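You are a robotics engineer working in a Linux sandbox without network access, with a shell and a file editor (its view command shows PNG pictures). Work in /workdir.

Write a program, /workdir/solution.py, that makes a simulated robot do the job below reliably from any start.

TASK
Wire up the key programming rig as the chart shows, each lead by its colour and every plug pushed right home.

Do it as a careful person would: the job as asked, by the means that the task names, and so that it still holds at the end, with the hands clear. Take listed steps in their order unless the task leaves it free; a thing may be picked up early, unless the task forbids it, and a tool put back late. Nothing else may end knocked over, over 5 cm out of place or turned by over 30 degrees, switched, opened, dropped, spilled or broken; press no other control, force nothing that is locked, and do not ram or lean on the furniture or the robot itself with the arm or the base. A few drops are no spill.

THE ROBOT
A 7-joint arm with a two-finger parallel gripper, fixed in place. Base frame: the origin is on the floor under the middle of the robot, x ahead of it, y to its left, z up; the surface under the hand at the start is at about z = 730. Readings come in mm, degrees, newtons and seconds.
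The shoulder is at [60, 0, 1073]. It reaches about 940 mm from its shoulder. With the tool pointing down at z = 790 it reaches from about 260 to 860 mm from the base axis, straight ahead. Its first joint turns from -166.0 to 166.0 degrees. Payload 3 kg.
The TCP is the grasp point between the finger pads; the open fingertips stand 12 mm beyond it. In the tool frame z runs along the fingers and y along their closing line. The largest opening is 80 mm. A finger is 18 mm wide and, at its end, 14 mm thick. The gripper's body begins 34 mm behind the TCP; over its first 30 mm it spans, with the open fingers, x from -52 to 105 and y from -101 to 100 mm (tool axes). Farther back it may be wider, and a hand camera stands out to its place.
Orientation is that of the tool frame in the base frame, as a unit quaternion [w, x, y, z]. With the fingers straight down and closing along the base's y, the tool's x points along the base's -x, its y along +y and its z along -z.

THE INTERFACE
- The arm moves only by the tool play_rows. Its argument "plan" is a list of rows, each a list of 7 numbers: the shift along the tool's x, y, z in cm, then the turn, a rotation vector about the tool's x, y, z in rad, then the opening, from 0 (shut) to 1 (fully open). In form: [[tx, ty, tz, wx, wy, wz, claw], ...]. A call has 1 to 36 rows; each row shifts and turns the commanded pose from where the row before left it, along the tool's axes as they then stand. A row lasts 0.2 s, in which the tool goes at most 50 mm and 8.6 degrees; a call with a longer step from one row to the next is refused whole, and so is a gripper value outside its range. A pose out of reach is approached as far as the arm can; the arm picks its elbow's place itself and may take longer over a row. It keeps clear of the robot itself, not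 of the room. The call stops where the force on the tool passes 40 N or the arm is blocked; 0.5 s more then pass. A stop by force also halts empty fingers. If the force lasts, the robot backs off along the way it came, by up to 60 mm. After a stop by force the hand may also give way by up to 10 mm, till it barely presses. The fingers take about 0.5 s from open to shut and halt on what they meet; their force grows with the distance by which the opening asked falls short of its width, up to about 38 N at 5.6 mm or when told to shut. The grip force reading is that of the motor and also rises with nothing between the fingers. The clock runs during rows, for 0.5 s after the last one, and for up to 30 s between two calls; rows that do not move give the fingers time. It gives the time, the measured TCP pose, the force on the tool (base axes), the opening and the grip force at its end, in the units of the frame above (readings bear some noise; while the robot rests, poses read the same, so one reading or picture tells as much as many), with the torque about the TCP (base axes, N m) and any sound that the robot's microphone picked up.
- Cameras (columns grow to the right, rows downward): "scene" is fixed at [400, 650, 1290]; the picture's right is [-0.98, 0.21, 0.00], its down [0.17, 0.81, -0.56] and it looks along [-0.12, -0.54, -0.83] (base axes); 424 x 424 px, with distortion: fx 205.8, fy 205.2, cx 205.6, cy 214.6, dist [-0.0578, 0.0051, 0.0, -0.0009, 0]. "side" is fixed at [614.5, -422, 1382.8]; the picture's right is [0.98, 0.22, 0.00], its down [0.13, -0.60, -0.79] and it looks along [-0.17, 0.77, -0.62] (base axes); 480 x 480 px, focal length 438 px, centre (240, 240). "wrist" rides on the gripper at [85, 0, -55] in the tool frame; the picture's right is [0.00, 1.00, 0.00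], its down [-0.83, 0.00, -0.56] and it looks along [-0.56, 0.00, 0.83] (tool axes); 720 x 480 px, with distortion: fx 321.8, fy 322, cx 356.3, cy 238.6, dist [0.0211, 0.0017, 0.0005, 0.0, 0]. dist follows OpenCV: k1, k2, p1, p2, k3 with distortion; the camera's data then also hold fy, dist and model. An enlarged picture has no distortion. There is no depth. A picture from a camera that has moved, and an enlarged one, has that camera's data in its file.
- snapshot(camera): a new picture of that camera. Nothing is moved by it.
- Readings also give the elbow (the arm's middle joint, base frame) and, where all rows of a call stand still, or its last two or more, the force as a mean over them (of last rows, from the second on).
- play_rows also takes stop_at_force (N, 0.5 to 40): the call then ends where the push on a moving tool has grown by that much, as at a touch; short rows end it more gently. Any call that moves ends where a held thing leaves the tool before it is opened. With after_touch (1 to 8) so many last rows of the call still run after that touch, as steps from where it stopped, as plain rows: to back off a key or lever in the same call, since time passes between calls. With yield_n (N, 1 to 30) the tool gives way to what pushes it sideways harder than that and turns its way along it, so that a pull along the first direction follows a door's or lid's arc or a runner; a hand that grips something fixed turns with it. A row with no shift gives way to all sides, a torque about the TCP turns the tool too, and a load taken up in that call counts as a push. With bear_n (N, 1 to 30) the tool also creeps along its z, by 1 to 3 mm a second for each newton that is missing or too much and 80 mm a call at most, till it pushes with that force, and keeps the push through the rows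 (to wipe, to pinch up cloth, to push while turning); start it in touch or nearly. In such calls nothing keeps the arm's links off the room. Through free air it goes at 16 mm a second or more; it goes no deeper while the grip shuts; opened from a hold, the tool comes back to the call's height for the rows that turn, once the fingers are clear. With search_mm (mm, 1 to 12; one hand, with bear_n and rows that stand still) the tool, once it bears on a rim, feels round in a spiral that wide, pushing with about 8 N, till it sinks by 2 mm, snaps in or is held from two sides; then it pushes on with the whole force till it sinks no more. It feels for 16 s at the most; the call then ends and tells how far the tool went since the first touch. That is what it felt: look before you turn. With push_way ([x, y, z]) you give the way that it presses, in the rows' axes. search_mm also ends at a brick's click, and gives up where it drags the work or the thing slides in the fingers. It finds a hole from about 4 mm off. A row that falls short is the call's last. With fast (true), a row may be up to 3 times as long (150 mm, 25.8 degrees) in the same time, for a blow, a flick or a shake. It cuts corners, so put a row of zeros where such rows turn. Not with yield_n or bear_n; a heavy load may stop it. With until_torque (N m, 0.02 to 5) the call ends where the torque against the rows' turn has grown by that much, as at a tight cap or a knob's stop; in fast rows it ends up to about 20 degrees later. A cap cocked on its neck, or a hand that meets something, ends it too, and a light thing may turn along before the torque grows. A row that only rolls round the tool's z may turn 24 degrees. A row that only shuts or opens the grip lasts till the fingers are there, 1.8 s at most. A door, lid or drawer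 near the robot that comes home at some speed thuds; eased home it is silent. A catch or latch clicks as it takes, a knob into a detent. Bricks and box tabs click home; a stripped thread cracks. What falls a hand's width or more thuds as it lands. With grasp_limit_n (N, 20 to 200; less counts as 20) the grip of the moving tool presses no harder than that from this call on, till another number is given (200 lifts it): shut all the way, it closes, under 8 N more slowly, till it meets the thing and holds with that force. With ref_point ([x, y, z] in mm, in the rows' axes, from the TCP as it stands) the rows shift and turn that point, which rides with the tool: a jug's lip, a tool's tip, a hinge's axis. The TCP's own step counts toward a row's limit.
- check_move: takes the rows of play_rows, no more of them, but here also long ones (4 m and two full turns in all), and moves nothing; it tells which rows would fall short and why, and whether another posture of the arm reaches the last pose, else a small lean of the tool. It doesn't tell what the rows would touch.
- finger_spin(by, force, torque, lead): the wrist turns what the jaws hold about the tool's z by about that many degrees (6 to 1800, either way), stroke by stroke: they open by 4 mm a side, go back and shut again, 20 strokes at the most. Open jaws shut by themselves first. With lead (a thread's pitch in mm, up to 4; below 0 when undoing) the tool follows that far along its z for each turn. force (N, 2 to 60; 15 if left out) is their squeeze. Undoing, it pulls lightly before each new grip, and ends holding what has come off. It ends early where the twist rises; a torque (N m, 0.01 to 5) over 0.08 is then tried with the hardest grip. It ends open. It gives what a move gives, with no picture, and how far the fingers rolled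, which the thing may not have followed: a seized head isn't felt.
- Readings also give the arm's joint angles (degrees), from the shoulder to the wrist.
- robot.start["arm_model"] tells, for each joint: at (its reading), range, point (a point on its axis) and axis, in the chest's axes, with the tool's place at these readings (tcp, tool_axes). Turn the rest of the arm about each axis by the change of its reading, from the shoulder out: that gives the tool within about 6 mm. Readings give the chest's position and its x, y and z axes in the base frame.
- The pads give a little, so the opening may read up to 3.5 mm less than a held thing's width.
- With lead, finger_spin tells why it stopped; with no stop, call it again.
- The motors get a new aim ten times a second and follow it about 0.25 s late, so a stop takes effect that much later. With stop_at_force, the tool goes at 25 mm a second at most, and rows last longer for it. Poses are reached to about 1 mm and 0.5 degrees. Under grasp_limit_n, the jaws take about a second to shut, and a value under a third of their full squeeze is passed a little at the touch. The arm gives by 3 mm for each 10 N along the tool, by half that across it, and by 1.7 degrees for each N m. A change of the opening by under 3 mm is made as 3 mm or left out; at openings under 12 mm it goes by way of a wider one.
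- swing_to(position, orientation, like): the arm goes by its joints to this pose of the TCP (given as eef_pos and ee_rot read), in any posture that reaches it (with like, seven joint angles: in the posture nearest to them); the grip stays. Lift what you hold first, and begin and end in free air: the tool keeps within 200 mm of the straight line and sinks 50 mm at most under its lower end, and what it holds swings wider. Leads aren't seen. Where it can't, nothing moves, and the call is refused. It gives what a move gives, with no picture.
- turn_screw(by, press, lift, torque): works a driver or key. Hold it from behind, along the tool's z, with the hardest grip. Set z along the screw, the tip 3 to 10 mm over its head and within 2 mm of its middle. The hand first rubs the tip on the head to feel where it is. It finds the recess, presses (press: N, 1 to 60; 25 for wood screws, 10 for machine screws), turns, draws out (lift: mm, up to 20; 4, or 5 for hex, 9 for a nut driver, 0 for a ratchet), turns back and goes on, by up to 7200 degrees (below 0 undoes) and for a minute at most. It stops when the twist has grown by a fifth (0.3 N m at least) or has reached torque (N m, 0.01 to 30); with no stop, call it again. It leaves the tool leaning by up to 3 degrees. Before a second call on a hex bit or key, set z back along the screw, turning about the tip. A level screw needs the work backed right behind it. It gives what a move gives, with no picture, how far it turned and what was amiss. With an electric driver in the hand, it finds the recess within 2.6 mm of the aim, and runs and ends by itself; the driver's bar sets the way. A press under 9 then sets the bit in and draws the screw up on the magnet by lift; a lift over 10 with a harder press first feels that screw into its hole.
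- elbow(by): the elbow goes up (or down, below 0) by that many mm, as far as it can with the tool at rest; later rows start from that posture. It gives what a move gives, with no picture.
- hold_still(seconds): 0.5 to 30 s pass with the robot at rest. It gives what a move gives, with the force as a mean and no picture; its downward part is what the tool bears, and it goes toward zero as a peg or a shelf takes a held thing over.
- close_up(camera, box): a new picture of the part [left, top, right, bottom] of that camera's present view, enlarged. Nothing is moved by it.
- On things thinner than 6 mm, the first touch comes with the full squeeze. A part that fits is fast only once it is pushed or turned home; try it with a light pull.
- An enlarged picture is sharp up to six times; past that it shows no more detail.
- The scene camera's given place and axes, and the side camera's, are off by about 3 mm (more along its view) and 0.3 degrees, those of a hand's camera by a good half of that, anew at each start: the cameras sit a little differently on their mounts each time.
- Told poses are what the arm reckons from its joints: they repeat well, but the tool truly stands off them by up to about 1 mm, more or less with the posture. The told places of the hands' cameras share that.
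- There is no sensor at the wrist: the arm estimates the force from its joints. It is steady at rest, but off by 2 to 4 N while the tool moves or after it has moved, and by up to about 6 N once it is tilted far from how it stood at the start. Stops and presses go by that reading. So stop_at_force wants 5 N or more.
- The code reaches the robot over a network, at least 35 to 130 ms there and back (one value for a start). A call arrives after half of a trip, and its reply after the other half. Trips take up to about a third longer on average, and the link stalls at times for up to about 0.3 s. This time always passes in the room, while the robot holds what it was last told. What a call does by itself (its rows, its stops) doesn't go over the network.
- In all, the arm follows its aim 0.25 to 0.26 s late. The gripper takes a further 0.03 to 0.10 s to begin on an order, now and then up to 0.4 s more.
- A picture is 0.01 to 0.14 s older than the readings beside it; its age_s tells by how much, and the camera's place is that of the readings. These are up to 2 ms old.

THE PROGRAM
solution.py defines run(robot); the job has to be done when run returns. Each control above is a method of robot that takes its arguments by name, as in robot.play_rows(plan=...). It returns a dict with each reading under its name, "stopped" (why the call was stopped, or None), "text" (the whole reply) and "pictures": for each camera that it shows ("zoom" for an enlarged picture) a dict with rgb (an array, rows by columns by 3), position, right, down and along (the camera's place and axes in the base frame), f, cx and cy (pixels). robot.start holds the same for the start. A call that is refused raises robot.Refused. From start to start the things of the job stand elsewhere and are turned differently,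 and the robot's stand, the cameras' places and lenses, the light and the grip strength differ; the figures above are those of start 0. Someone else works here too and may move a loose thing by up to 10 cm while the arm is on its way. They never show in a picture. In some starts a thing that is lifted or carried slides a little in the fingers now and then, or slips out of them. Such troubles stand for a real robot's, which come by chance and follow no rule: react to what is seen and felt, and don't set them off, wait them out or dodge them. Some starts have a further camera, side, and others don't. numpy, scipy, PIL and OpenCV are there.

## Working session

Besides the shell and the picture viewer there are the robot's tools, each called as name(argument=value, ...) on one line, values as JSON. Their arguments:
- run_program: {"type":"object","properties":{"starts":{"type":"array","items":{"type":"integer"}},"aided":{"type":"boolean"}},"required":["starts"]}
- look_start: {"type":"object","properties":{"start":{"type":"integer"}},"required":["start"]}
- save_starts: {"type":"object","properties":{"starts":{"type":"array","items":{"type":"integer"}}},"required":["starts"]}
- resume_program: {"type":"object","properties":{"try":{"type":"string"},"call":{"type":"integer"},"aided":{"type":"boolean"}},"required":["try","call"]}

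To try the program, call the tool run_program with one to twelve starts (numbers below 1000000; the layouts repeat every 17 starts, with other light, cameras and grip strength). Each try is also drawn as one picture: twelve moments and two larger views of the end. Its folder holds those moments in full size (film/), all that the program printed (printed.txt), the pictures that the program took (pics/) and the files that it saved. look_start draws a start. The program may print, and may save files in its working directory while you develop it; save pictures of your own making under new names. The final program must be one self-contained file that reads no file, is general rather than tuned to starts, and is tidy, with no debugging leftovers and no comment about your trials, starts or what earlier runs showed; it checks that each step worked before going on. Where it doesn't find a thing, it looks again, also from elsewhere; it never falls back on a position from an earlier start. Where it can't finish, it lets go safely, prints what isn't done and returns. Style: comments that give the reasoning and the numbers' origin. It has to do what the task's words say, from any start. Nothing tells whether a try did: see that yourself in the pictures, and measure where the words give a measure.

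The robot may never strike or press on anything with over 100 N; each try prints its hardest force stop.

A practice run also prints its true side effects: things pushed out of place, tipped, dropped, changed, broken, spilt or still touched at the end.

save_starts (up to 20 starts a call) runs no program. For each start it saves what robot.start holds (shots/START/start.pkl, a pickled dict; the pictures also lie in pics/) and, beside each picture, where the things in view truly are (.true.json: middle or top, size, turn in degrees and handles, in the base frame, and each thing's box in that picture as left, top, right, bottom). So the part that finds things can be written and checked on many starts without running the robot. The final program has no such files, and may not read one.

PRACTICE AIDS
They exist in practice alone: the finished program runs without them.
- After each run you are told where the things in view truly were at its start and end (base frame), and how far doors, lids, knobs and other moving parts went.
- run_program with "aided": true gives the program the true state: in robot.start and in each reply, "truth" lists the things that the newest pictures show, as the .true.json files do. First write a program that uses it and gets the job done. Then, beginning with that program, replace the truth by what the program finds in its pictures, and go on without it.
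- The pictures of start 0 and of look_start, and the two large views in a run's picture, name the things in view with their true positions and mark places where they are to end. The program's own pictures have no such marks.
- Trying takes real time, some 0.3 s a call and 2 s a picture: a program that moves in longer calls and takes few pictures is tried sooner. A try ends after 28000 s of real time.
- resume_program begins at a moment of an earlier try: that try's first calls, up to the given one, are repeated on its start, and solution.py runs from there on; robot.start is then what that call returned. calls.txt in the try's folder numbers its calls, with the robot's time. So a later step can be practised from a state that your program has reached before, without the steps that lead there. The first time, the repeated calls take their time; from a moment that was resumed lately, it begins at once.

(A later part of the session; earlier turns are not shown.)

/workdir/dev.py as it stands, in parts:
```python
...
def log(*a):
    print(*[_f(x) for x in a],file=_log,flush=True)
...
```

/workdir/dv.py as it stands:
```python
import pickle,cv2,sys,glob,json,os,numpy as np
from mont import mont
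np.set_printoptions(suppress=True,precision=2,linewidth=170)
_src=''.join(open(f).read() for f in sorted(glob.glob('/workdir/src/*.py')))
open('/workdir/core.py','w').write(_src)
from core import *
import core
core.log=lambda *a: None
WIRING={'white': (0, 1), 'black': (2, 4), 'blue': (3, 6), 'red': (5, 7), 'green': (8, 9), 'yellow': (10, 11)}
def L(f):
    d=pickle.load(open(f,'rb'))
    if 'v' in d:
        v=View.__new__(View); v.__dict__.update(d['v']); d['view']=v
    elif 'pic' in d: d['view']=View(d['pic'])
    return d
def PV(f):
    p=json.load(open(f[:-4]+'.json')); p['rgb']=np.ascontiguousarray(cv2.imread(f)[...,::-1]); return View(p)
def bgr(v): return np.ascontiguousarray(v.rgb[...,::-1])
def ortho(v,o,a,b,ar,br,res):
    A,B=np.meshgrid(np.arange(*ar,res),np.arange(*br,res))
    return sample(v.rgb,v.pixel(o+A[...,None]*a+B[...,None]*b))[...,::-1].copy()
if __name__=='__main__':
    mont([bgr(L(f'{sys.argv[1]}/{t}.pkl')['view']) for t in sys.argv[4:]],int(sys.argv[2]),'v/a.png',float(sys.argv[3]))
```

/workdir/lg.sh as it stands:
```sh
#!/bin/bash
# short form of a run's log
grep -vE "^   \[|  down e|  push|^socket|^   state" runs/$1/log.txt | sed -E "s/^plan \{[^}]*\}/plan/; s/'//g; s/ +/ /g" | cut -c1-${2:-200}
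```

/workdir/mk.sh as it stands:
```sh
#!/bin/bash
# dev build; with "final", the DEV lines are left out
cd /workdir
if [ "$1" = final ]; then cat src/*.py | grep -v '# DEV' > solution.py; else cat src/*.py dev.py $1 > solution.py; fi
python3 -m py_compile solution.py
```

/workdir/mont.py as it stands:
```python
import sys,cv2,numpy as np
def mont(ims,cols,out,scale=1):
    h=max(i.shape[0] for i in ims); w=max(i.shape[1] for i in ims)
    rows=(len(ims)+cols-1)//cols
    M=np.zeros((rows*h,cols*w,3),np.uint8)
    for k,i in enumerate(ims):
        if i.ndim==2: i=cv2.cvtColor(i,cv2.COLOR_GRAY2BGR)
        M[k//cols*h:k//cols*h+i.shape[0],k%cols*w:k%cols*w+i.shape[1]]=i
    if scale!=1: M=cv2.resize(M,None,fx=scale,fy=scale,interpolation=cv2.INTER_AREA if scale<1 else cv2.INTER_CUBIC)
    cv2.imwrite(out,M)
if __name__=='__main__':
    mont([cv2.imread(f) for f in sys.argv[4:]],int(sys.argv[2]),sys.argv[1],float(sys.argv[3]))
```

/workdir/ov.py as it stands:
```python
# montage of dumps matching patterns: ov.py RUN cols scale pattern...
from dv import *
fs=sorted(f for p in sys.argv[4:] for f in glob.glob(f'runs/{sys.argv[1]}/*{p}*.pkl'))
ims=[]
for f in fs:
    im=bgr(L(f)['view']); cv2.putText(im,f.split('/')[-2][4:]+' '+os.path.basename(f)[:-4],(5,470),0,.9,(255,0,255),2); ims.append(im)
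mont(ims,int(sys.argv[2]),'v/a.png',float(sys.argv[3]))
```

```bash
cd /workdir && n=$(grep -n "haul e" runs/015_start1/log.txt | head -1 | cut -d: -f1); sed -n "$((n-14)),$((n+14))p" runs/015_start1/log.txt | cut -c1-330; grep -E "^ends|^tug" runs/015_start1/log.txt | sort | uniq -c | sort -rn | head -40
```

```text
   [522_hand] t 4752.7 real 6475
held [-1.7 -0.  12.1] 10 -> [-1.  -0.1 10.1] 13.75 share 0.91
   [523_socket] t 4752.7 real 6478
socket 0 [-0.2  0.4  0.8]
  push 6.05 depth 3.79 F 8.41 side [1.6 1. ]  None
  push 12.05 depth 7.66 F 14.57 side [1.7 1.2]  None
  push 16.33 depth 10.21 F 21.21 side [2.1 3.5] heard: snap None
  push 18.77 depth 10.28 F 27.29 side [4.  5.2]  None
   [524_over] t 4768.1 real 6491
   swing e [ 0.2 -0.3  0.3] F [0.8, 0.4, -2.7] o 39.9 0.0 j [49, 8, 2, 120, 2, 72, 6] ['stops so far: 12, the hardest at 41 N']
   [525_near] t 4773.3 real 6494
pick white [ 94.  165.1   7.6] -78.01 0.92 cost 0.0 twist 0.0 open 27.2 pitch 10
   down e [0.  0.1 0.6] F [1.7, -0.5, -1.0] o 27.1 0.2 j [74, 28, -19, 145, -8, 9, 99] ['stops so far: 12, the hardest at 41 N']
   [526_h0] t 4779.6 real 6498
   haul e [0. 0. 0.] F [-5.5, 10.3, -5.1] o 16.2 40.8 j [36, 20, -7, 140, -6, 10, 29] ['stops so far: 13, the hardest at 55 N', 'stopped in row 13: the force on the tool passed its limit at 55 N (the readings are from after the stop); the commanded pose is now the measured one']
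TROUBLE the way with the white lead is blocked
  resync [ 1.  -3.   0.1]
   [527_over] t 4795.8 real 6517
   [528_over] t 4798.6 real 6519
   [529_over] t 4800.7 real 6520
   swing e [-0.1 -0.2  0.1] F [0.7, -0.4, -3.5] o 40.1 0.0 j [52, 8, 2, 119, 3, 72, 8] ['stops so far: 13, the hardest at 55 N']
   state t 4804.3 seated [0, 4, 10]
   [530_near] t 4805.9 real 6524
pick white [139.4  75.4   7.6] 3.99 1.0 cost 0.0 twist 0.0 open 27.2 pitch 10
   down e [-0.3  0.2  0.2] F [1.7, -0.4, -1.1] o 27.3 0.1 j [44, 33, 1, 135, 0, 2, -4] ['stops so far: 13, the hardest at 55 N']
   [531_h0] t 4812.3 real 6528
   [532_hand] t 4817.5 real 6537
   [533_hand] t 4818.8 real 6539
held [-2.4 -0.  10.1] 10 -> [-2.8 -0.1  6.7] 20.4 share 0.86
     12 ends black first 0 goal 70.0 landing None
     11 ends green first 0 goal 350.9 landing None
      5 ends blue first 0 goal 112.0 landing 217.0
      4 ends blue first 0 goal 112.0 landing None
      2 ends blue first 1 goal 252.4 landing None
      1 tug white [602. 109.   5.] 9.74 cost 5.89 from target 68.29
      1 tug white [208. 181.   5.] -2.73 cost 1.14 from target 13.7
      1 ends yellow first 1 goal 494.1 landing 432.1
      1 ends white first 0 goal 610.0 landing 672.0
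      1 ends white first 0 goal 605.0 landing 667.0
      1 ends white first 0 goal 0.0 landing 62.0
      1 ends red first 0 goal 210.4 landing 315.4
      1 ends green first 0 goal 350.9 landing 412.9
      1 ends blue first 0 goal 112.0 landing 202.0
```

run_program(starts=[7,1,6,2,3,4], aided=true)

```text
start 7: the program ran to its end; ended at 14 s after 13 calls; force stops 0; side effects: none; picture: runs/016_start7/film.png
truly, at the start (base frame, mm): green lead middle [144.0, 424.0, 734.0]; green plug middle [196.0, 515.0, 737.0], turned -44.0 degrees; green plug middle [234.0, 479.0, 737.0], turned -44.0 degrees; black lead middle [229.0, 320.0, 734.0]; black plug middle [264.0, 408.0, 737.0], turned -38.0 degrees; black plug middle [305.0, 376.0, 737.0], turned -38.0 degrees; white lead middle [333.0, 292.0, 734.0]; white plug middle [383.0, 377.0, 737.0], turned -54.0 degrees; white plug middle [414.0, 335.0, 737.0], turned -54.0 degrees; yellow lead middle [274.0, 216.0, 734.0]; yellow plug middle [338.0, 289.0, 738.0], turned -57.0 degrees; yellow plug middle [367.0, 245.0, 737.0], turned -56.0 degrees; blue lead middle [519.0, 133.0, 734.0]; blue plug middle [510.0, 229.0, 737.0], turned -10.0 degrees; blue plug middle [561.0, 220.0, 737.0], turned -9.0 degrees; red lead middle [544.0, 66.0, 735.0]
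truly, at the end (base frame, mm): green lead middle [144.0, 424.0, 734.0]; green plug middle [196.0, 515.0, 737.0], turned -44.0 degrees; green plug middle [234.0, 479.0, 737.0], turned -44.0 degrees; black lead middle [229.0, 320.0, 734.0]; black plug middle [264.0, 408.0, 737.0], turned -38.0 degrees; black plug middle [305.0, 376.0, 737.0], turned -38.0 degrees; white lead middle [333.0, 292.0, 734.0]; white plug middle [383.0, 377.0, 737.0], turned -54.0 degrees; white plug middle [414.0, 335.0, 737.0], turned -54.0 degrees; yellow lead middle [274.0, 216.0, 734.0]; yellow plug middle [338.0, 289.0, 738.0], turned -57.0 degrees; yellow plug middle [367.0, 245.0, 737.0], turned -56.0 degrees; blue lead middle [519.0, 133.0, 734.0]; blue plug middle [510.0, 229.0, 737.0], turned -10.0 degrees; blue plug middle [561.0, 220.0, 737.0], turned -9.0 degrees; red lead middle [544.0, 66.0, 735.0]
{'white': (0, 1), 'black': (2, 4), 'blue': (3, 6), 'red': (5, 7), 'green': (8, 9), 'yellow': (10, 11)}

start 1: the program ran to its end; ended at 12 s after 13 calls; force stops 0; side effects: none; picture: runs/016_start1/film.png
truly, at the start (base frame, mm): green lead middle [261.0, 394.0, 734.0]; green plug middle [331.0, 472.0, 737.0], turned -56.0 degrees; green plug middle [360.0, 429.0, 737.0], turned -56.0 degrees; black lead middle [321.0, 298.0, 734.0]; black plug middle [374.0, 376.0, 737.0], turned -50.0 degrees; black plug middle [407.0, 337.0, 737.0], turned -50.0 degrees; white lead middle [387.0, 207.0, 734.0]; white plug middle [437.0, 287.0, 737.0], turned -48.0 degrees; white plug middle [472.0, 248.0, 737.0], turned -48.0 degrees; yellow lead middle [515.0, 212.0, 734.0]; yellow plug middle [529.0, 297.0, 737.0], turned -76.0 degrees; yellow plug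 middle [541.0, 246.0, 737.0], turned -76.0 degrees; blue lead middle [528.0, 158.0, 734.0]; blue plug middle [604.0, 219.0, 738.0], turned -66.0 degrees; blue plug middle [625.0, 171.0, 737.0], turned -66.0 degrees; red lead middle [625.0, -39.0, 734.0]
truly, at the end (base frame, mm): green lead middle [261.0, 394.0, 734.0]; green plug middle [331.0, 472.0, 737.0], turned -56.0 degrees; green plug middle [360.0, 429.0, 737.0], turned -56.0 degrees; black lead middle [321.0, 298.0, 734.0]; black plug middle [374.0, 376.0, 737.0], turned -50.0 degrees; black plug middle [407.0, 337.0, 737.0], turned -50.0 degrees; white lead middle [387.0, 207.0, 734.0]; white plug middle [437.0, 287.0, 737.0], turned -48.0 degrees; white plug middle [472.0, 248.0, 737.0], turned -48.0 degrees; yellow lead middle [515.0, 212.0, 734.0]; yellow plug middle [529.0, 297.0, 737.0], turned -76.0 degrees; yellow plug middle [541.0, 246.0, 737.0], turned -76.0 degrees; blue lead middle [528.0, 158.0, 734.0]; blue plug middle [604.0, 219.0, 738.0], turned -66.0 degrees; blue plug middle [625.0, 171.0, 737.0], turned -66.0 degrees; red lead middle [625.0, -39.0, 734.0]
{'white': (0, 1), 'black': (2, 4), 'blue': (3, 6), 'red': (5, 7), 'green': (8, 9), 'yellow': (10, 11)}

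start 6: the program ran to its end; ended at 12 s after 13 calls; force stops 0; side effects: none; picture: runs/016_start6/film.png
truly, at the start (base frame, mm): green lead middle [343.0, 376.0, 734.0]; green plug middle [422.0, 445.0, 737.0], turned -63.0 degrees; green plug middle [445.0, 399.0, 737.0], turned -63.0 degrees; black lead middle [453.0, 234.0, 734.0]; black plug middle [442.0, 330.0, 737.0], turned -10.0 degrees; black plug middle [508.0, 314.0, 738.0], turned -19.0 degrees; white lead middle [482.0, 228.0, 735.0]; white plug middle [562.0, 279.0, 737.0], turned -74.0 degrees; white plug middle [577.0, 228.0, 737.0], turned -74.0 degrees; yellow lead middle [578.0, 142.0, 734.0]; yellow plug middle [637.0, 219.0, 737.0], turned -53.0 degrees; yellow plug middle [669.0, 177.0, 737.0], turned -53.0 degrees; blue lead middle [683.0, 70.0, 734.0]; blue plug middle [723.0, 158.0, 737.0], turned -40.0 degrees; blue plug middle [763.0, 125.0, 737.0], turned -40.0 degrees; red lead middle [720.0, -7.0, 734.0]
truly, at the end (base frame, mm): green lead middle [343.0, 376.0, 734.0]; green plug middle [422.0, 445.0, 737.0], turned -63.0 degrees; green plug middle [445.0, 399.0, 737.0], turned -63.0 degrees; black lead middle [453.0, 234.0, 734.0]; black plug middle [442.0, 330.0, 737.0], turned -10.0 degrees; black plug middle [508.0, 314.0, 738.0], turned -19.0 degrees; white lead middle [482.0, 228.0, 735.0]; white plug middle [562.0, 279.0, 737.0], turned -74.0 degrees; white plug middle [577.0, 228.0, 737.0], turned -74.0 degrees; yellow lead middle [578.0, 142.0, 734.0]; yellow plug middle [637.0, 219.0, 737.0], turned -53.0 degrees; yellow plug middle [669.0, 177.0, 737.0], turned -53.0 degrees; blue lead middle [683.0, 70.0, 734.0]; blue plug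 middle [723.0, 158.0, 737.0], turned -40.0 degrees; blue plug middle [763.0, 125.0, 737.0], turned -40.0 degrees; red lead middle [720.0, -7.0, 734.0]
{'white': (0, 1), 'black': (2, 4), 'blue': (3, 6), 'red': (5, 7), 'green': (8, 9), 'yellow': (10, 11)}

start 2: the program ran to its end; ended at 11 s after 13 calls; force stops 0; side effects: none; picture: runs/016_start2/film.png
truly, at the start (base frame, mm): green lead middle [124.0, 455.0, 733.0]; green plug middle [195.0, 533.0, 737.0], turned -58.0 degrees; green plug middle [223.0, 489.0, 737.0], turned -58.0 degrees; black lead middle [245.0, 370.0, 734.0]; black plug middle [307.0, 441.0, 737.0], turned -57.0 degrees; black plug middle [335.0, 398.0, 737.0], turned -57.0 degrees; white lead middle [315.0, 258.0, 735.0]; white plug middle [351.0, 346.0, 737.0], turned -39.0 degrees; white plug middle [392.0, 313.0, 737.0], turned -38.0 degrees; yellow lead middle [383.0, 253.0, 734.0]; yellow plug middle [462.0, 309.0, 737.0], turned -70.0 degrees; yellow plug middle [480.0, 260.0, 737.0], turned -70.0 degrees; blue lead middle [446.0, 151.0, 734.0]; blue plug middle [514.0, 220.0, 737.0], turned -60.0 degrees; blue plug middle [540.0, 176.0, 737.0], turned -60.0 degrees; red lead middle [469.0, 1.0, 733.0]
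truly, at the end (base frame, mm): green lead middle [124.0, 455.0, 733.0]; green plug middle [195.0, 533.0, 737.0], turned -58.0 degrees; green plug middle [223.0, 489.0, 737.0], turned -58.0 degrees; black lead middle [245.0, 370.0, 734.0]; black plug middle [307.0, 441.0, 737.0], turned -57.0 degrees; black plug middle [335.0, 398.0, 737.0], turned -57.0 degrees; white lead middle [315.0, 258.0, 735.0]; white plug middle [351.0, 346.0, 737.0], turned -39.0 degrees; white plug middle [392.0, 313.0, 737.0], turned -38.0 degrees; yellow lead middle [383.0, 253.0, 734.0]; yellow plug middle [462.0, 309.0, 737.0], turned -70.0 degrees; yellow plug middle [480.0, 260.0, 737.0], turned -70.0 degrees; blue lead middle [446.0, 151.0, 734.0]; blue plug middle [514.0, 220.0, 737.0], turned -60.0 degrees; blue plug middle [540.0, 176.0, 737.0], turned -60.0 degrees; red lead middle [469.0, 1.0, 733.0]
{'white': (0, 1), 'black': (2, 4), 'blue': (3, 6), 'red': (5, 7), 'green': (8, 9), 'yellow': (10, 11)}

start 3: the program ran to its end; ended at 13 s after 13 calls; force stops 0; side effects: none; picture: runs/016_start3/film.png
truly, at the start (base frame, mm): green lead middle [375.0, 412.0, 736.0]; green plug middle [402.0, 512.0, 737.0], turned -30.0 degrees; green plug middle [448.0, 489.0, 738.0], turned -29.0 degrees; black lead middle [401.0, 377.0, 734.0]; black plug middle [482.0, 437.0, 737.0], turned -63.0 degrees; black plug middle [488.0, 384.0, 737.0], turned -66.0 degrees; white lead middle [491.0, 249.0, 734.0]; white plug middle [545.0, 326.0, 737.0], turned -51.0 degrees; white plug middle [578.0, 286.0, 737.0], turned -51.0 degrees; yellow lead middle [590.0, 157.0, 734.0]; yellow plug middle [613.0, 251.0, 737.0], turned -29.0 degrees; yellow plug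 middle [658.0, 226.0, 737.0], turned -29.0 degrees; blue lead middle [697.0, 100.0, 734.0]; blue plug middle [710.0, 196.0, 737.0], turned -23.0 degrees; blue plug middle [758.0, 176.0, 737.0], turned -23.0 degrees; red lead middle [783.0, -2.0, 734.0]
truly, at the end (base frame, mm): green lead middle [375.0, 412.0, 736.0]; green plug middle [402.0, 512.0, 737.0], turned -30.0 degrees; green plug middle [448.0, 489.0, 738.0], turned -29.0 degrees; black lead middle [401.0, 377.0, 734.0]; black plug middle [482.0, 437.0, 737.0], turned -63.0 degrees; black plug middle [488.0, 384.0, 737.0], turned -66.0 degrees; white lead middle [491.0, 249.0, 734.0]; white plug middle [545.0, 326.0, 737.0], turned -51.0 degrees; white plug middle [578.0, 286.0, 737.0], turned -51.0 degrees; yellow lead middle [590.0, 157.0, 734.0]; yellow plug middle [613.0, 251.0, 737.0], turned -29.0 degrees; yellow plug middle [658.0, 226.0, 737.0], turned -29.0 degrees; blue lead middle [697.0, 100.0, 734.0]; blue plug middle [710.0, 196.0, 737.0], turned -23.0 degrees; blue plug middle [758.0, 176.0, 737.0], turned -23.0 degrees; red lead middle [783.0, -2.0, 734.0]
{'white': (0, 1), 'black': (2, 4), 'blue': (3, 6), 'red': (5, 7), 'green': (8, 9), 'yellow': (10, 11)}

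start 4: the program ran to its end; ended at 12 s after 13 calls; force stops 0; side effects: none; picture: runs/016_start4/film.png
truly, at the start (base frame, mm): green lead middle [284.0, 321.0, 735.0]; green plug middle [322.0, 419.0, 737.0], turned -36.0 degrees; green plug middle [364.0, 388.0, 738.0], turned -35.0 degrees; black lead middle [357.0, 304.0, 734.0]; black plug middle [433.0, 361.0, 737.0], turned -69.0 degrees; black plug middle [452.0, 313.0, 737.0], turned -69.0 degrees; white lead middle [434.0, 208.0, 734.0]; white plug middle [497.0, 278.0, 737.0], turned -58.0 degrees; white plug middle [525.0, 234.0, 737.0], turned -58.0 degrees; yellow lead middle [500.0, 144.0, 734.0]; yellow plug middle [579.0, 201.0, 737.0], turned -69.0 degrees; yellow plug middle [597.0, 152.0, 738.0], turned -70.0 degrees; blue lead middle [593.0, 135.0, 734.0]; blue plug middle [668.0, 195.0, 737.0], turned -66.0 degrees; blue plug middle [689.0, 148.0, 737.0], turned -66.0 degrees; red lead middle [645.0, 29.0, 734.0]
truly, at the end (base frame, mm): green lead middle [284.0, 321.0, 735.0]; green plug middle [322.0, 419.0, 737.0], turned -36.0 degrees; green plug middle [364.0, 388.0, 738.0], turned -35.0 degrees; black lead middle [357.0, 304.0, 734.0]; black plug middle [433.0, 361.0, 737.0], turned -69.0 degrees; black plug middle [452.0, 313.0, 737.0], turned -69.0 degrees; white lead middle [434.0, 208.0, 734.0]; white plug middle [497.0, 278.0, 737.0], turned -58.0 degrees; white plug middle [525.0, 234.0, 737.0], turned -58.0 degrees; yellow lead middle [500.0, 144.0, 734.0]; yellow plug middle [579.0, 201.0, 737.0], turned -69.0 degrees; yellow plug middle [597.0, 152.0, 738.0], turned -70.0 degrees; blue lead middle [593.0, 135.0, 734.0]; blue plug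 middle [668.0, 195.0, 737.0], turned -66.0 degrees; blue plug middle [689.0, 148.0, 737.0], turned -66.0 degrees; red lead middle [645.0, 29.0, 734.0]
{'white': (0, 1), 'black': (2, 4), 'blue': (3, 6), 'red': (5, 7), 'green': (8, 9), 'yellow': (10, 11)}
```

```bash
cd /workdir && grep -hE "^chart|  chart" runs/016*/log.txt | cut -c1-150; python3 ov.py '016*' 3 0.7 chart; ./mk.sh
```

```text
chart [['whi whi bla blu bla red blu red gre gre yel yel', 47], ['', 0]]
   chart e [-0.4 -0.2 -0.1] F [2.3, -3.0, -0.8] o 80.0 0.0 j [41, -2, -5, 144, 59, 6, -66] []
chart [['whi whi bla blu bla red blu red gre gre yel yel', 65], ['', 0]]
   chart e [-0.5  0.1 -0.4] F [-0.6, -1.3, 2.4] o 79.9 0.1 j [41, -12, 9, 158, 53, -2, -48] []
chart [['whi whi bla blu bla red blu red gre gre yel yel', 58], ['', 0]]
   chart e [0.1 0.  0.2] F [0.1, 2.2, -0.8] o 80.0 0.2 j [36, 13, -5, 125, 48, 11, -58] []
chart [['whi whi bla blu bla red blu red gre gre yel yel', 58], ['', 0]]
   chart e [-0.6 -0.7 -0.1] F [-0.6, -1.7, 2.7] o 80.0 0.1 j [23, 0, 7, 141, 59, 10, -71] []
chart [['whi whi bla blu bla red blu red gre gre yel yel', 62], ['', 0]]
   chart e [-0.1 -0.8  0.4] F [-0.3, -1.2, 1.2] o 80.0 0.0 j [17, 9, 8, 129, 51, 13, -68] []
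chart [['whi whi bla blu bla red blu red gre gre yel yel', 54], ['', 0]]
   chart e [ 0.3 -0.9  0.2] F [-0.1, -0.5, 0.8] o 80.1 0.1 j [37, -12, 14, 157, 58, -1, -52] []
```

View /workdir/v/a.png

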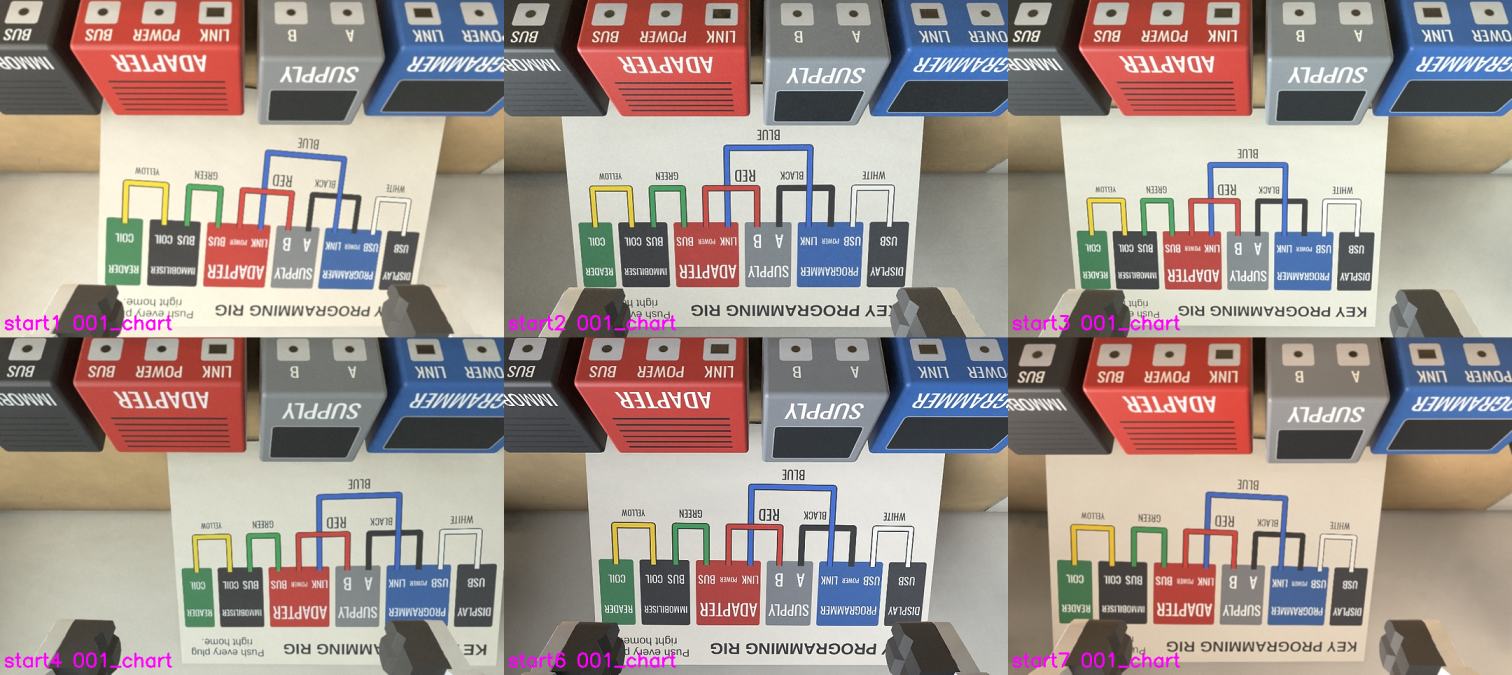

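run_program(starts=[7,1,6,2], aided=true)

```text
start 7: the program ran to its end; ended at 649 s after 440 calls; force stops 0; side effects: none; picture: runs/017_start7/film.png
truly, at the start (base frame, mm): green lead middle [144.0, 424.0, 734.0]; green plug middle [196.0, 515.0, 737.0], turned -44.0 degrees; green plug middle [234.0, 479.0, 737.0], turned -44.0 degrees; black lead middle [229.0, 320.0, 734.0]; black plug middle [264.0, 408.0, 737.0], turned -38.0 degrees; black plug middle [305.0, 376.0, 737.0], turned -38.0 degrees; white lead middle [333.0, 292.0, 734.0]; white plug middle [383.0, 377.0, 737.0], turned -54.0 degrees; white plug middle [414.0, 335.0, 737.0], turned -54.0 degrees; yellow lead middle [274.0, 216.0, 734.0]; yellow plug middle [338.0, 289.0, 738.0], turned -57.0 degrees; yellow plug middle [367.0, 245.0, 737.0], turned -56.0 degrees; blue lead middle [519.0, 133.0, 734.0]; blue plug middle [510.0, 229.0, 737.0], turned -10.0 degrees; blue plug middle [561.0, 220.0, 737.0], turned -9.0 degrees; red lead middle [544.0, 66.0, 735.0]
truly, at the end (base frame, mm): green lead middle [506.0, 195.0, 752.0]; green plug middle [554.0, 285.0, 772.0], turned -45.0 degrees; green plug middle [596.0, 243.0, 772.0], turned -45.0 degrees; black lead middle [321.0, 379.0, 756.0]; black plug middle [348.0, 476.0, 772.0], turned -45.0 degrees; black plug middle [418.0, 406.0, 772.0], turned -45.0 degrees; white lead middle [240.0, 461.0, 753.0]; white plug middle [269.0, 555.0, 772.0], turned -45.0 degrees; white plug middle [318.0, 505.0, 772.0], turned -45.0 degrees; yellow lead middle [581.0, 119.0, 752.0]; yellow plug middle [620.0, 208.0, 772.0], turned -45.0 degrees; yellow plug middle [670.0, 157.0, 772.0], turned -45.0 degrees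; blue lead middle [374.0, 334.0, 759.0]; blue plug middle [379.0, 448.0, 772.0], turned -45.0 degrees; blue plug middle [489.0, 338.0, 772.0], turned -45.0 degrees; red lead middle [420.0, 280.0, 756.0]

start 1: the program crashed; ended at 996 s after 680 calls; force stops 1, the hardest at 40 N; side effects: none; picture: runs/017_start1/film.png
truly, at the start (base frame, mm): green lead middle [261.0, 394.0, 734.0]; green plug middle [331.0, 472.0, 737.0], turned -56.0 degrees; green plug middle [360.0, 429.0, 737.0], turned -56.0 degrees; black lead middle [321.0, 298.0, 734.0]; black plug middle [374.0, 376.0, 737.0], turned -50.0 degrees; black plug middle [407.0, 337.0, 737.0], turned -50.0 degrees; white lead middle [387.0, 207.0, 734.0]; white plug middle [437.0, 287.0, 737.0], turned -48.0 degrees; white plug middle [472.0, 248.0, 737.0], turned -48.0 degrees; yellow lead middle [515.0, 212.0, 734.0]; yellow plug middle [529.0, 297.0, 737.0], turned -76.0 degrees; yellow plug middle [541.0, 246.0, 737.0], turned -76.0 degrees; blue lead middle [528.0, 158.0, 734.0]; blue plug middle [604.0, 219.0, 738.0], turned -66.0 degrees; blue plug middle [625.0, 171.0, 737.0], turned -66.0 degrees; red lead middle [625.0, -39.0, 734.0]
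truly, at the end (base frame, mm): green lead middle [612.0, 159.0, 752.0]; green plug middle [660.0, 249.0, 772.0], turned -45.0 degrees; green plug middle [702.0, 208.0, 772.0], turned -45.0 degrees; black lead middle [427.0, 347.0, 750.0]; black plug middle [454.0, 441.0, 772.0], turned -45.0 degrees; black plug middle [524.0, 371.0, 772.0], turned -45.0 degrees; white lead middle [338.0, 434.0, 752.0]; white plug middle [374.0, 520.0, 772.0], turned -45.0 degrees; white plug middle [424.0, 470.0, 772.0], turned -45.0 degrees; yellow lead middle [750.0, 80.0, 752.0]; yellow plug middle [726.0, 172.0, 772.0], turned -45.0 degrees; yellow plug middle [776.0, 122.0, 772.0], turned -45.0 degrees; blue lead middle [409.0, 361.0, 771.0]; blue plug middle [485.0, 412.0, 772.0], turned 136.0 degrees; blue plug middle [467.0, 297.0, 741.0], turned 72.0 degrees; red lead middle [527.0, 246.0, 752.0]
the fingers did not get hold of the blue plug
the fingers did not get hold of the blue cord
the blue plug had to be pulled into the open
the blue plug lies on its side
the fingers did not get hold of the red plug
the red plug had to be pulled into the open
the blue plug lies on its side
the blue plug lies on its side
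the blue plug lies on its side
the blue plug lies on its side
the blue plug lies on its side
the blue plug lies on its side
the blue plug lies on its side
the blue plug lies on its side
not done: socket 7 from the left lacks its blue plug
Traceback (most recent call last):
  File "solution.py", line 1317, in run
    job.work()
    ~~~~~~~~^^
  File "solution.py", line 1281, in work
    assert sum(self.troubles.values()) < 14  # DEV
           ^^^^^^^^^^^^^^^^^^^^^^^^^^^^^^^^
AssertionError

start 6: the program ran to its end; ended at 674 s after 462 calls; force stops 0; side effects: none; picture: runs/017_start6/film.png
truly, at the start (base frame, mm): green lead middle [343.0, 376.0, 734.0]; green plug middle [422.0, 445.0, 737.0], turned -63.0 degrees; green plug middle [445.0, 399.0, 737.0], turned -63.0 degrees; black lead middle [453.0, 234.0, 734.0]; black plug middle [442.0, 330.0, 737.0], turned -10.0 degrees; black plug middle [508.0, 314.0, 738.0], turned -19.0 degrees; white lead middle [482.0, 228.0, 735.0]; white plug middle [562.0, 279.0, 737.0], turned -74.0 degrees; white plug middle [577.0, 228.0, 737.0], turned -74.0 degrees; yellow lead middle [578.0, 142.0, 734.0]; yellow plug middle [637.0, 219.0, 737.0], turned -53.0 degrees; yellow plug middle [669.0, 177.0, 737.0], turned -53.0 degrees; blue lead middle [683.0, 70.0, 734.0]; blue plug middle [723.0, 158.0, 737.0], turned -40.0 degrees; blue plug middle [763.0, 125.0, 737.0], turned -40.0 degrees; red lead middle [720.0, -7.0, 734.0]
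truly, at the end (base frame, mm): green lead middle [714.0, 128.0, 754.0]; green plug middle [766.0, 214.0, 772.0], turned -45.0 degrees; green plug middle [808.0, 172.0, 772.0], turned -38.0 degrees; black lead middle [533.0, 309.0, 755.0]; black plug middle [560.0, 405.0, 772.0], turned -45.0 degrees; black plug middle [630.0, 336.0, 772.0], turned -45.0 degrees; white lead middle [444.0, 399.0, 752.0]; white plug middle [481.0, 484.0, 772.0], turned -45.0 degrees; white plug middle [530.0, 435.0, 772.0], turned -45.0 degrees; yellow lead middle [806.0, 111.0, 791.0]; yellow plug middle [832.0, 137.0, 772.0], turned -45.0 degrees; yellow plug middle [882.0, 87.0, 772.0], turned -45.0 degrees; blue lead middle [586.0, 263.0, 757.0]; blue plug middle [591.0, 377.0, 772.0], turned -45.0 degrees; blue plug middle [701.0, 267.0, 772.0], turned -45.0 degrees; red lead middle [633.0, 210.0, 754.0]
the black plug is no longer where it was

start 2: the program ran to its end; ended at 999 s after 734 calls; force stops 0; side effects: none; picture: runs/017_start2/film.png
truly, at the start (base frame, mm): green lead middle [124.0, 455.0, 733.0]; green plug middle [195.0, 533.0, 737.0], turned -58.0 degrees; green plug middle [223.0, 489.0, 737.0], turned -58.0 degrees; black lead middle [245.0, 370.0, 734.0]; black plug middle [307.0, 441.0, 737.0], turned -57.0 degrees; black plug middle [335.0, 398.0, 737.0], turned -57.0 degrees; white lead middle [315.0, 258.0, 735.0]; white plug middle [351.0, 346.0, 737.0], turned -39.0 degrees; white plug middle [392.0, 313.0, 737.0], turned -38.0 degrees; yellow lead middle [383.0, 253.0, 734.0]; yellow plug middle [462.0, 309.0, 737.0], turned -70.0 degrees; yellow plug middle [480.0, 260.0, 737.0], turned -70.0 degrees; blue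 lead middle [446.0, 151.0, 734.0]; blue plug middle [514.0, 220.0, 737.0], turned -60.0 degrees; blue plug middle [540.0, 176.0, 737.0], turned -60.0 degrees; red lead middle [469.0, 1.0, 733.0]
truly, at the end (base frame, mm): green lead middle [509.0, 192.0, 751.0]; green plug middle [554.0, 285.0, 772.0], turned -45.0 degrees; green plug middle [596.0, 243.0, 772.0], turned -45.0 degrees; black lead middle [321.0, 379.0, 755.0]; black plug middle [348.0, 476.0, 772.0], turned -45.0 degrees; black plug middle [418.0, 406.0, 772.0], turned -45.0 degrees; white lead middle [159.0, 475.0, 749.0]; white plug middle [268.0, 555.0, 772.0], turned -46.0 degrees; white plug middle [173.0, 388.0, 743.0], turned -177.0 degrees; yellow lead middle [592.0, 179.0, 791.0]; yellow plug middle [620.0, 207.0, 772.0], turned -45.0 degrees; yellow plug middle [670.0, 157.0, 772.0], turned -46.0 degrees; blue lead middle [374.0, 333.0, 757.0]; blue plug middle [379.0, 447.0, 772.0], turned -44.0 degrees; blue plug middle [488.0, 338.0, 772.0], turned -45.0 degrees; red lead middle [420.0, 280.0, 754.0]
the green plug does not go into socket 10
the white plug lies on its side
the white plug lies on its side
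the white plug lies on its side
the white plug lies on its side
the white plug lies on its side
the white plug lies on its side
the white plug lies on its side
the white plug lies on its side
the white plug lies on its side
the white plug lies on its side
what the fingers found is not the white plug
what the fingers found is not the white plug
not done: socket 2 from the left lacks its white plug
```

```bash
cd /workdir; ./lg.sh 017_start1 170 | grep -vE "swing e|resync" | head -90
```

```text
guess [380. 520. 730.] 45 0.59
rig [386. 530.8 730. ] 45.0 True [ 0.2 -0.5 -0.8] last 715
chart [[whi whi bla blu bla red blu red gre gre yel yel, 47], [, 0]]
plan 55.8 [[red, 630.0], [yellow, None], [blue, 330.0], [green, None], [white, None], [black, None], [blue, None], [red, None]]
ends red first 1 goal 655.0 landing None
pick red [554.8 140. 7.6] 24.0 1.0 cost 0.0 twist 0.0 open 27.2 pitch 10
pick red [513.6 154.3 7.6] 54.0 1.0 cost 0.0 twist 0.0 open 27.2 pitch 10
plan 26.98 [[yellow, None], [blue, 330.0], [green, None], [white, None], [black, None], [blue, None], [red, None]]
ends yellow first 1 goal 565.2 landing 503.2
pick yellow [310.2 91.1 7.6] -29.0 0.98 cost 0.0 twist 0.0 open 27.2 pitch 10
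 truth over [581.8 92.5 120. ] 41 [822.0, 877.0] hand [503.4 69.6 390.4]
 truth over [502.6 65.6 381. ] 90 [1104.0, 1119.0] hand [503.4 69.6 390.4]
held [-2.3 0. 9.9] 10 -> [-0.8 -0.2 9. ] 9.81 share 0.88
pick yellow [536.3 131.3 7.6] 30.0 0.96 cost 0.0 twist 0.0 open 27.2 pitch 10
held [-2.3 0. 10.2] 10 -> [-0.2 -0.2 9.1] 9.71 share 0.91
plan 27.24 [[blue, 330.0], [green, None], [white, None], [black, None], [blue, None], [red, None]]
ends blue first 0 goal 305.0 landing None
pick blue [392.7 102.3 7.6] 3.0 0.94 cost 3.0 twist 30.0 open 40.25 pitch 10
pick blue [374.6 122.8 7.6] -72.0 1.0 cost 0.0 twist 0.0 open 27.2 pitch 10
plan 5.1 [[green, None], [white, None], [black, None], [blue, None], [red, None]]
ends green first 0 goal 392.9 landing 454.9
pick green [ 0. 90.6 7.6] -12.0 1.0 cost 0.0 twist 0.0 open 27.2 pitch 10
 truth over [455.2 55. 381. ] 90 [1103.0, 1118.0] hand [454.9 69.7 390.2]
 truth over [457.3 137.7 99. ] 3 [792.0, 865.0] hand [454.9 69.7 390.2]
held [-2.2 -0. 10.1] 10 -> [-3.3 -0.2 9.8] 9.78 share 0.85
pick green [499.6 133.6 7.6] -64.0 1.0 cost 0.0 twist 0.0 open 27.2 pitch 10
held [-2. -0. 9.9] 10 -> [-3.5 -0.2 9.6] 9.57 share 0.92
plan 0.0 [[white, None], [black, None], [blue, None], [red, None]]
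ends white first 1 goal 70.0 landing 8.0
pick white [241.6 138.7 7.6] 6.0 1.0 cost 7.88 twist 30.0 open 37.25 pitch 10
 truth over [ -5.8 124.3 110. ] 5 [813.0, 866.0] hand [ 6.9 69.8 390.1]
 truth over [ 6.9 53.6 381. ] 91 [1103.0, 1118.0] hand [ 6.9 69.8 390.1]
held [-7.8 -0. 10.9] 10 -> [-15.7 -0.3 11.6] 9.21 share 0.76
pick white [-32. 115.6 7.6] 57.0 1.0 cost 0.0 twist 0.0 open 27.2 pitch 10
held [-2. 0. 9.9] 10 -> [-2.6 -0.2 9.2] 9.77 share 0.89
plan 0.0 [[black, None], [blue, None], [red, None]]
ends black first 1 goal 210.4 landing None
pick black [152. 121.7 7.6] -5.0 1.0 cost 0.0 twist 0.0 open 27.2 pitch 10
held [-2.4 -0. 9.4] 10 -> [-3.5 -0.1 9.8] 9.13 share 0.9
pick black [106.6 102.6 7.6] 52.0 1.0 cost 1.0 twist -10.0 open 30.64 pitch 10
held [-2.2 0. 9.9] 10 -> [-1.8 -0.2 9.7] 10.12 share 0.81
plan 0.0 [[blue, None], [red, None]]
ends blue first 0 goal 154.0 landing None
pick blue [311.4 124.6 7.6] 56.0 1.0 cost 0.0 twist 0.0 open 27.2 pitch 10
 snag e [0. 0. 0.] F [-0.1, -2.6, 1.2] o 21.4 5.7 j [7, 32, 16, 134, 7, 13, -87] [stops so far: 1, the hardest at 40 N, stopped in row 1: the force on the tool passed its
TROUBLE the fingers did not get hold of the blue plug
plan 0.0 [[blue, None], [red, None]]
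ends blue first 0 goal 154.0 landing None
pick blue [310.6 125.3 7.6] 56.0 1.0 cost 0.0 twist 0.0 open 27.2 pitch 10
tug blue [339. 144. 5.] 57.02 cost 2.71 from target 2.03
 blocked e [0. 0. 0.] F [1.1, -1.8, 2.7] o 18.7 0.0 j [17, 31, 5, 134, 6, 14, -88] [stops so far: 1, the hardest at 40 N, "stopped in row 9: the force on the tool changed
 snag e [0. 0. 0.] F [1.1, -1.8, 2.7] o 18.7 0.0 j [17, 31, 5, 134, 6, 14, -88] [stops so far: 1, the hardest at 40 N, "stopped in row 9: the force on the tool changed by
TROUBLE the fingers did not get hold of the blue cord
plan 0.0 [[blue, None], [red, None]]
ends blue first 0 goal 154.0 landing None
pick blue [310.1 125.1 7.6] 60.0 1.0 cost 1.0 twist 0.0 open 27.2 pitch 10
tug blue [345. 171. 5.] -8.13 cost 2.56 from target 30.71
 cord e [ 0.1 -0.3 0.1] F [0.2, -1.1, 0.0] o 2.3 41.1 j [24, 30, -2, 140, 14, 7, -29] [stops so far: 1, the hardest at 40 N]
TROUBLE the blue plug had to be pulled into the open
plan 0.0 [[blue, None], [red, None]]
ends blue first 0 goal 154.0 landing None
pick blue [302. 121.6 7.6] 13.0 1.0 cost 0.02 twist 0.0 open 27.2 pitch 10
held [-2.3 0. 9.5] 10 -> [-3.1 -0.1 8.5] 10.54 share 0.89
held [-3.1 -0.1 8.5] 10.54 -> [-3.1 -0.1 8.5] 10.01 share 0.89
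pick blue [232. 138.8 7.6] -91.0 1.0 cost 2.0 twist -20.0 open 34.86 pitch 10
TROUBLE the blue plug lies on its side
plan 0 [[red, None]]
ends red first 0 goal 252.4 landing 314.4
pick red [603.7 96.5 7.6] 1.0 0.98 cost 0.46 twist 0.0 open 27.2 pitch 10
 blocked e [0. 0. 0.] F [0.8, -0.6, 2.5] o 27.1 0.0 j [0, 48, 3, 99, 11, 27, -54] [stops so far: 1, the hardest at 40 N, "stopped in row 10: the force on the tool changed
 snag e [0. 0. 0.] F [0.8, -0.6, 2.5] o 27.1 0.0 j [0, 48, 3, 99, 11, 27, -54] [stops so far: 1, the hardest at 40 N, "stopped in row 10: the force on the tool changed by
TROUBLE the fingers did not get hold of the red plug
plan 0 [[red, None]]
ends red first 0 goal 252.4 landing 314.4
pick red [602.3 95.9 7.6] -2.0 0.92 cost 1.09 twist 0.0 open 27.2 pitch 10
tug red [600. 144. 5.] -4.38 cost 1.34 from target 16.13
 cord e [ 0.5 -0.1 -0. ] F [1.5, -1.4, 0.3] o 2.1 40.7 j [7, 46, -6, 103, 15, 28, -52] [stops so far: 1, the hardest at 40 N]
TROUBLE the red plug had to be pulled into the open
plan 0 [[red, None]]
ends red first 0 goal 252.4 landing 314.4
pick red [603.1 124.9 7.6] -2.0 1.0 cost 0.0 twist 0.0 open 27.2 pitch 10
held [-2.5 -0. 10. ] 10 -> [-3.3 -0.3 9.3] 9.58 share 0.83
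pick red [356.4 131.7 7.6] -65.0 1.0 cost 0.0 twist 0.0 open 27.2 pitch 10
held [-2.3 -0. 9.6] 10 -> [-2.7 -0.1 9.2] 9.98 share 0.84
pick blue [225.5 107.2 7.6] -78.0 1.0 cost 12.13 twist 0.0 open 24.2 pitch 10
TROUBLE the blue plug lies on its side
pick blue [217.7 101.4 7.6] -38.0 1.0 cost 2.45 twist 0.0 open 27.2 pitch 10
TROUBLE the blue plug lies on its side
pick blue [230.7 136.6 7.6] -62.0 1.0 cost 0.0 twist 0.0 open 27.2 pitch 10
TROUBLE the blue plug lies on its side
```

View /workdir/runs/017_start6/film.png

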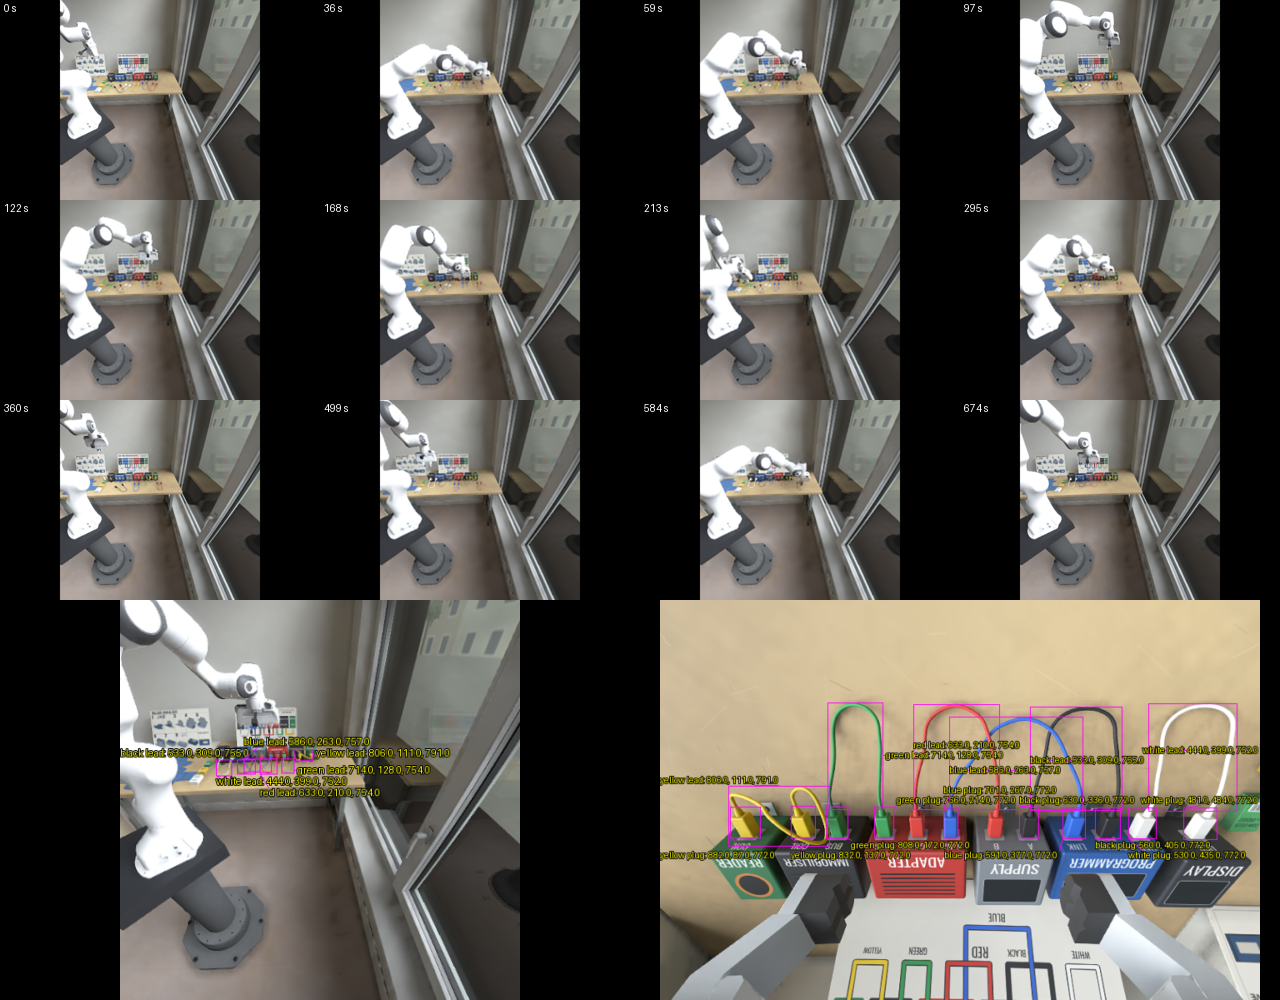

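```bash
cd /workdir && grep -nE "^pick blue|^tug blue|_near|_h0|TROUBLE" runs/017_start1/log.txt | cut -c1-110 | awk '/pick blue|tug blue/{print prev; print} {prev=$0}' | head -24; python3 - <<'E'
from dv import *
import re
lines=open('runs/017_start1/log.txt').read().split('\n')
sel=[re.search(r'\[(\d+_\w+)\]',lines[i-1]).group(1) for i,l in enumerate(lines) if l.startswith(('pick blue','tug blue'))][:12]
ims=[]
for t in sel:
    im=bgr(L(f'runs/017_start1/{t}.pkl')['view']); cv2.putText(im,t,(5,470),0,.9,(255,0,255),2); ims.append(im)
mont(ims,4,'v/a.png',0.55)
E
```

```text
68:   [028_near] t 165.1 real 231
69:pick blue [392.7 102.3   7.6] 3.0 0.94 cost 3.0 twist 30.0 open 40.25 pitch 10
74:   [031_near] t 185.8 real 259
75:pick blue [374.6 122.8   7.6] -72.0 1.0 cost 0.0 twist 0.0 open 27.2 pitch 10
201:   [080_near] t 472.5 real 606
202:pick blue [311.4 124.6   7.6] 56.0 1.0 cost 0.0 twist 0.0 open 27.2 pitch 10
214:   [084_near] t 495.6 real 620
215:pick blue [310.6 125.3   7.6] 56.0 1.0 cost 0.0 twist 0.0 open 27.2 pitch 10
216:   [085_near] t 498.3 real 621
217:tug blue [339. 144.   5.] 57.02 cost 2.71 from target 2.03
229:   [089_near] t 520.7 real 636
230:pick blue [310.1 125.1   7.6] 60.0 1.0 cost 1.0 twist 0.0 open 27.2 pitch 10
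231:   [090_near] t 523.6 real 638
232:tug blue [345. 171.   5.] -8.13 cost 2.56 from target 30.71
243:   [094_near] t 552.8 real 661
244:pick blue [302.  121.6   7.6] 13.0 1.0 cost 0.02 twist 0.0 open 27.2 pitch 10
269:   [103_near] t 609.8 real 734
270:pick blue [232.  138.8   7.6] -91.0 1.0 cost 2.0 twist -20.0 open 34.86 pitch 10
342:   [132_near] t 782.2 real 919
343:pick blue [225.5 107.2   7.6] -78.0 1.0 cost 12.13 twist 0.0 open 24.2 pitch 10
352:   [137_near] t 810.0 real 951
353:pick blue [217.7 101.4   7.6] -38.0 1.0 cost 2.45 twist 0.0 open 27.2 pitch 10
362:   [142_near] t 838.5 real 980
363:pick blue [230.7 136.6   7.6] -62.0 1.0 cost 0.0 twist 0.0 open 27.2 pitch 10
```

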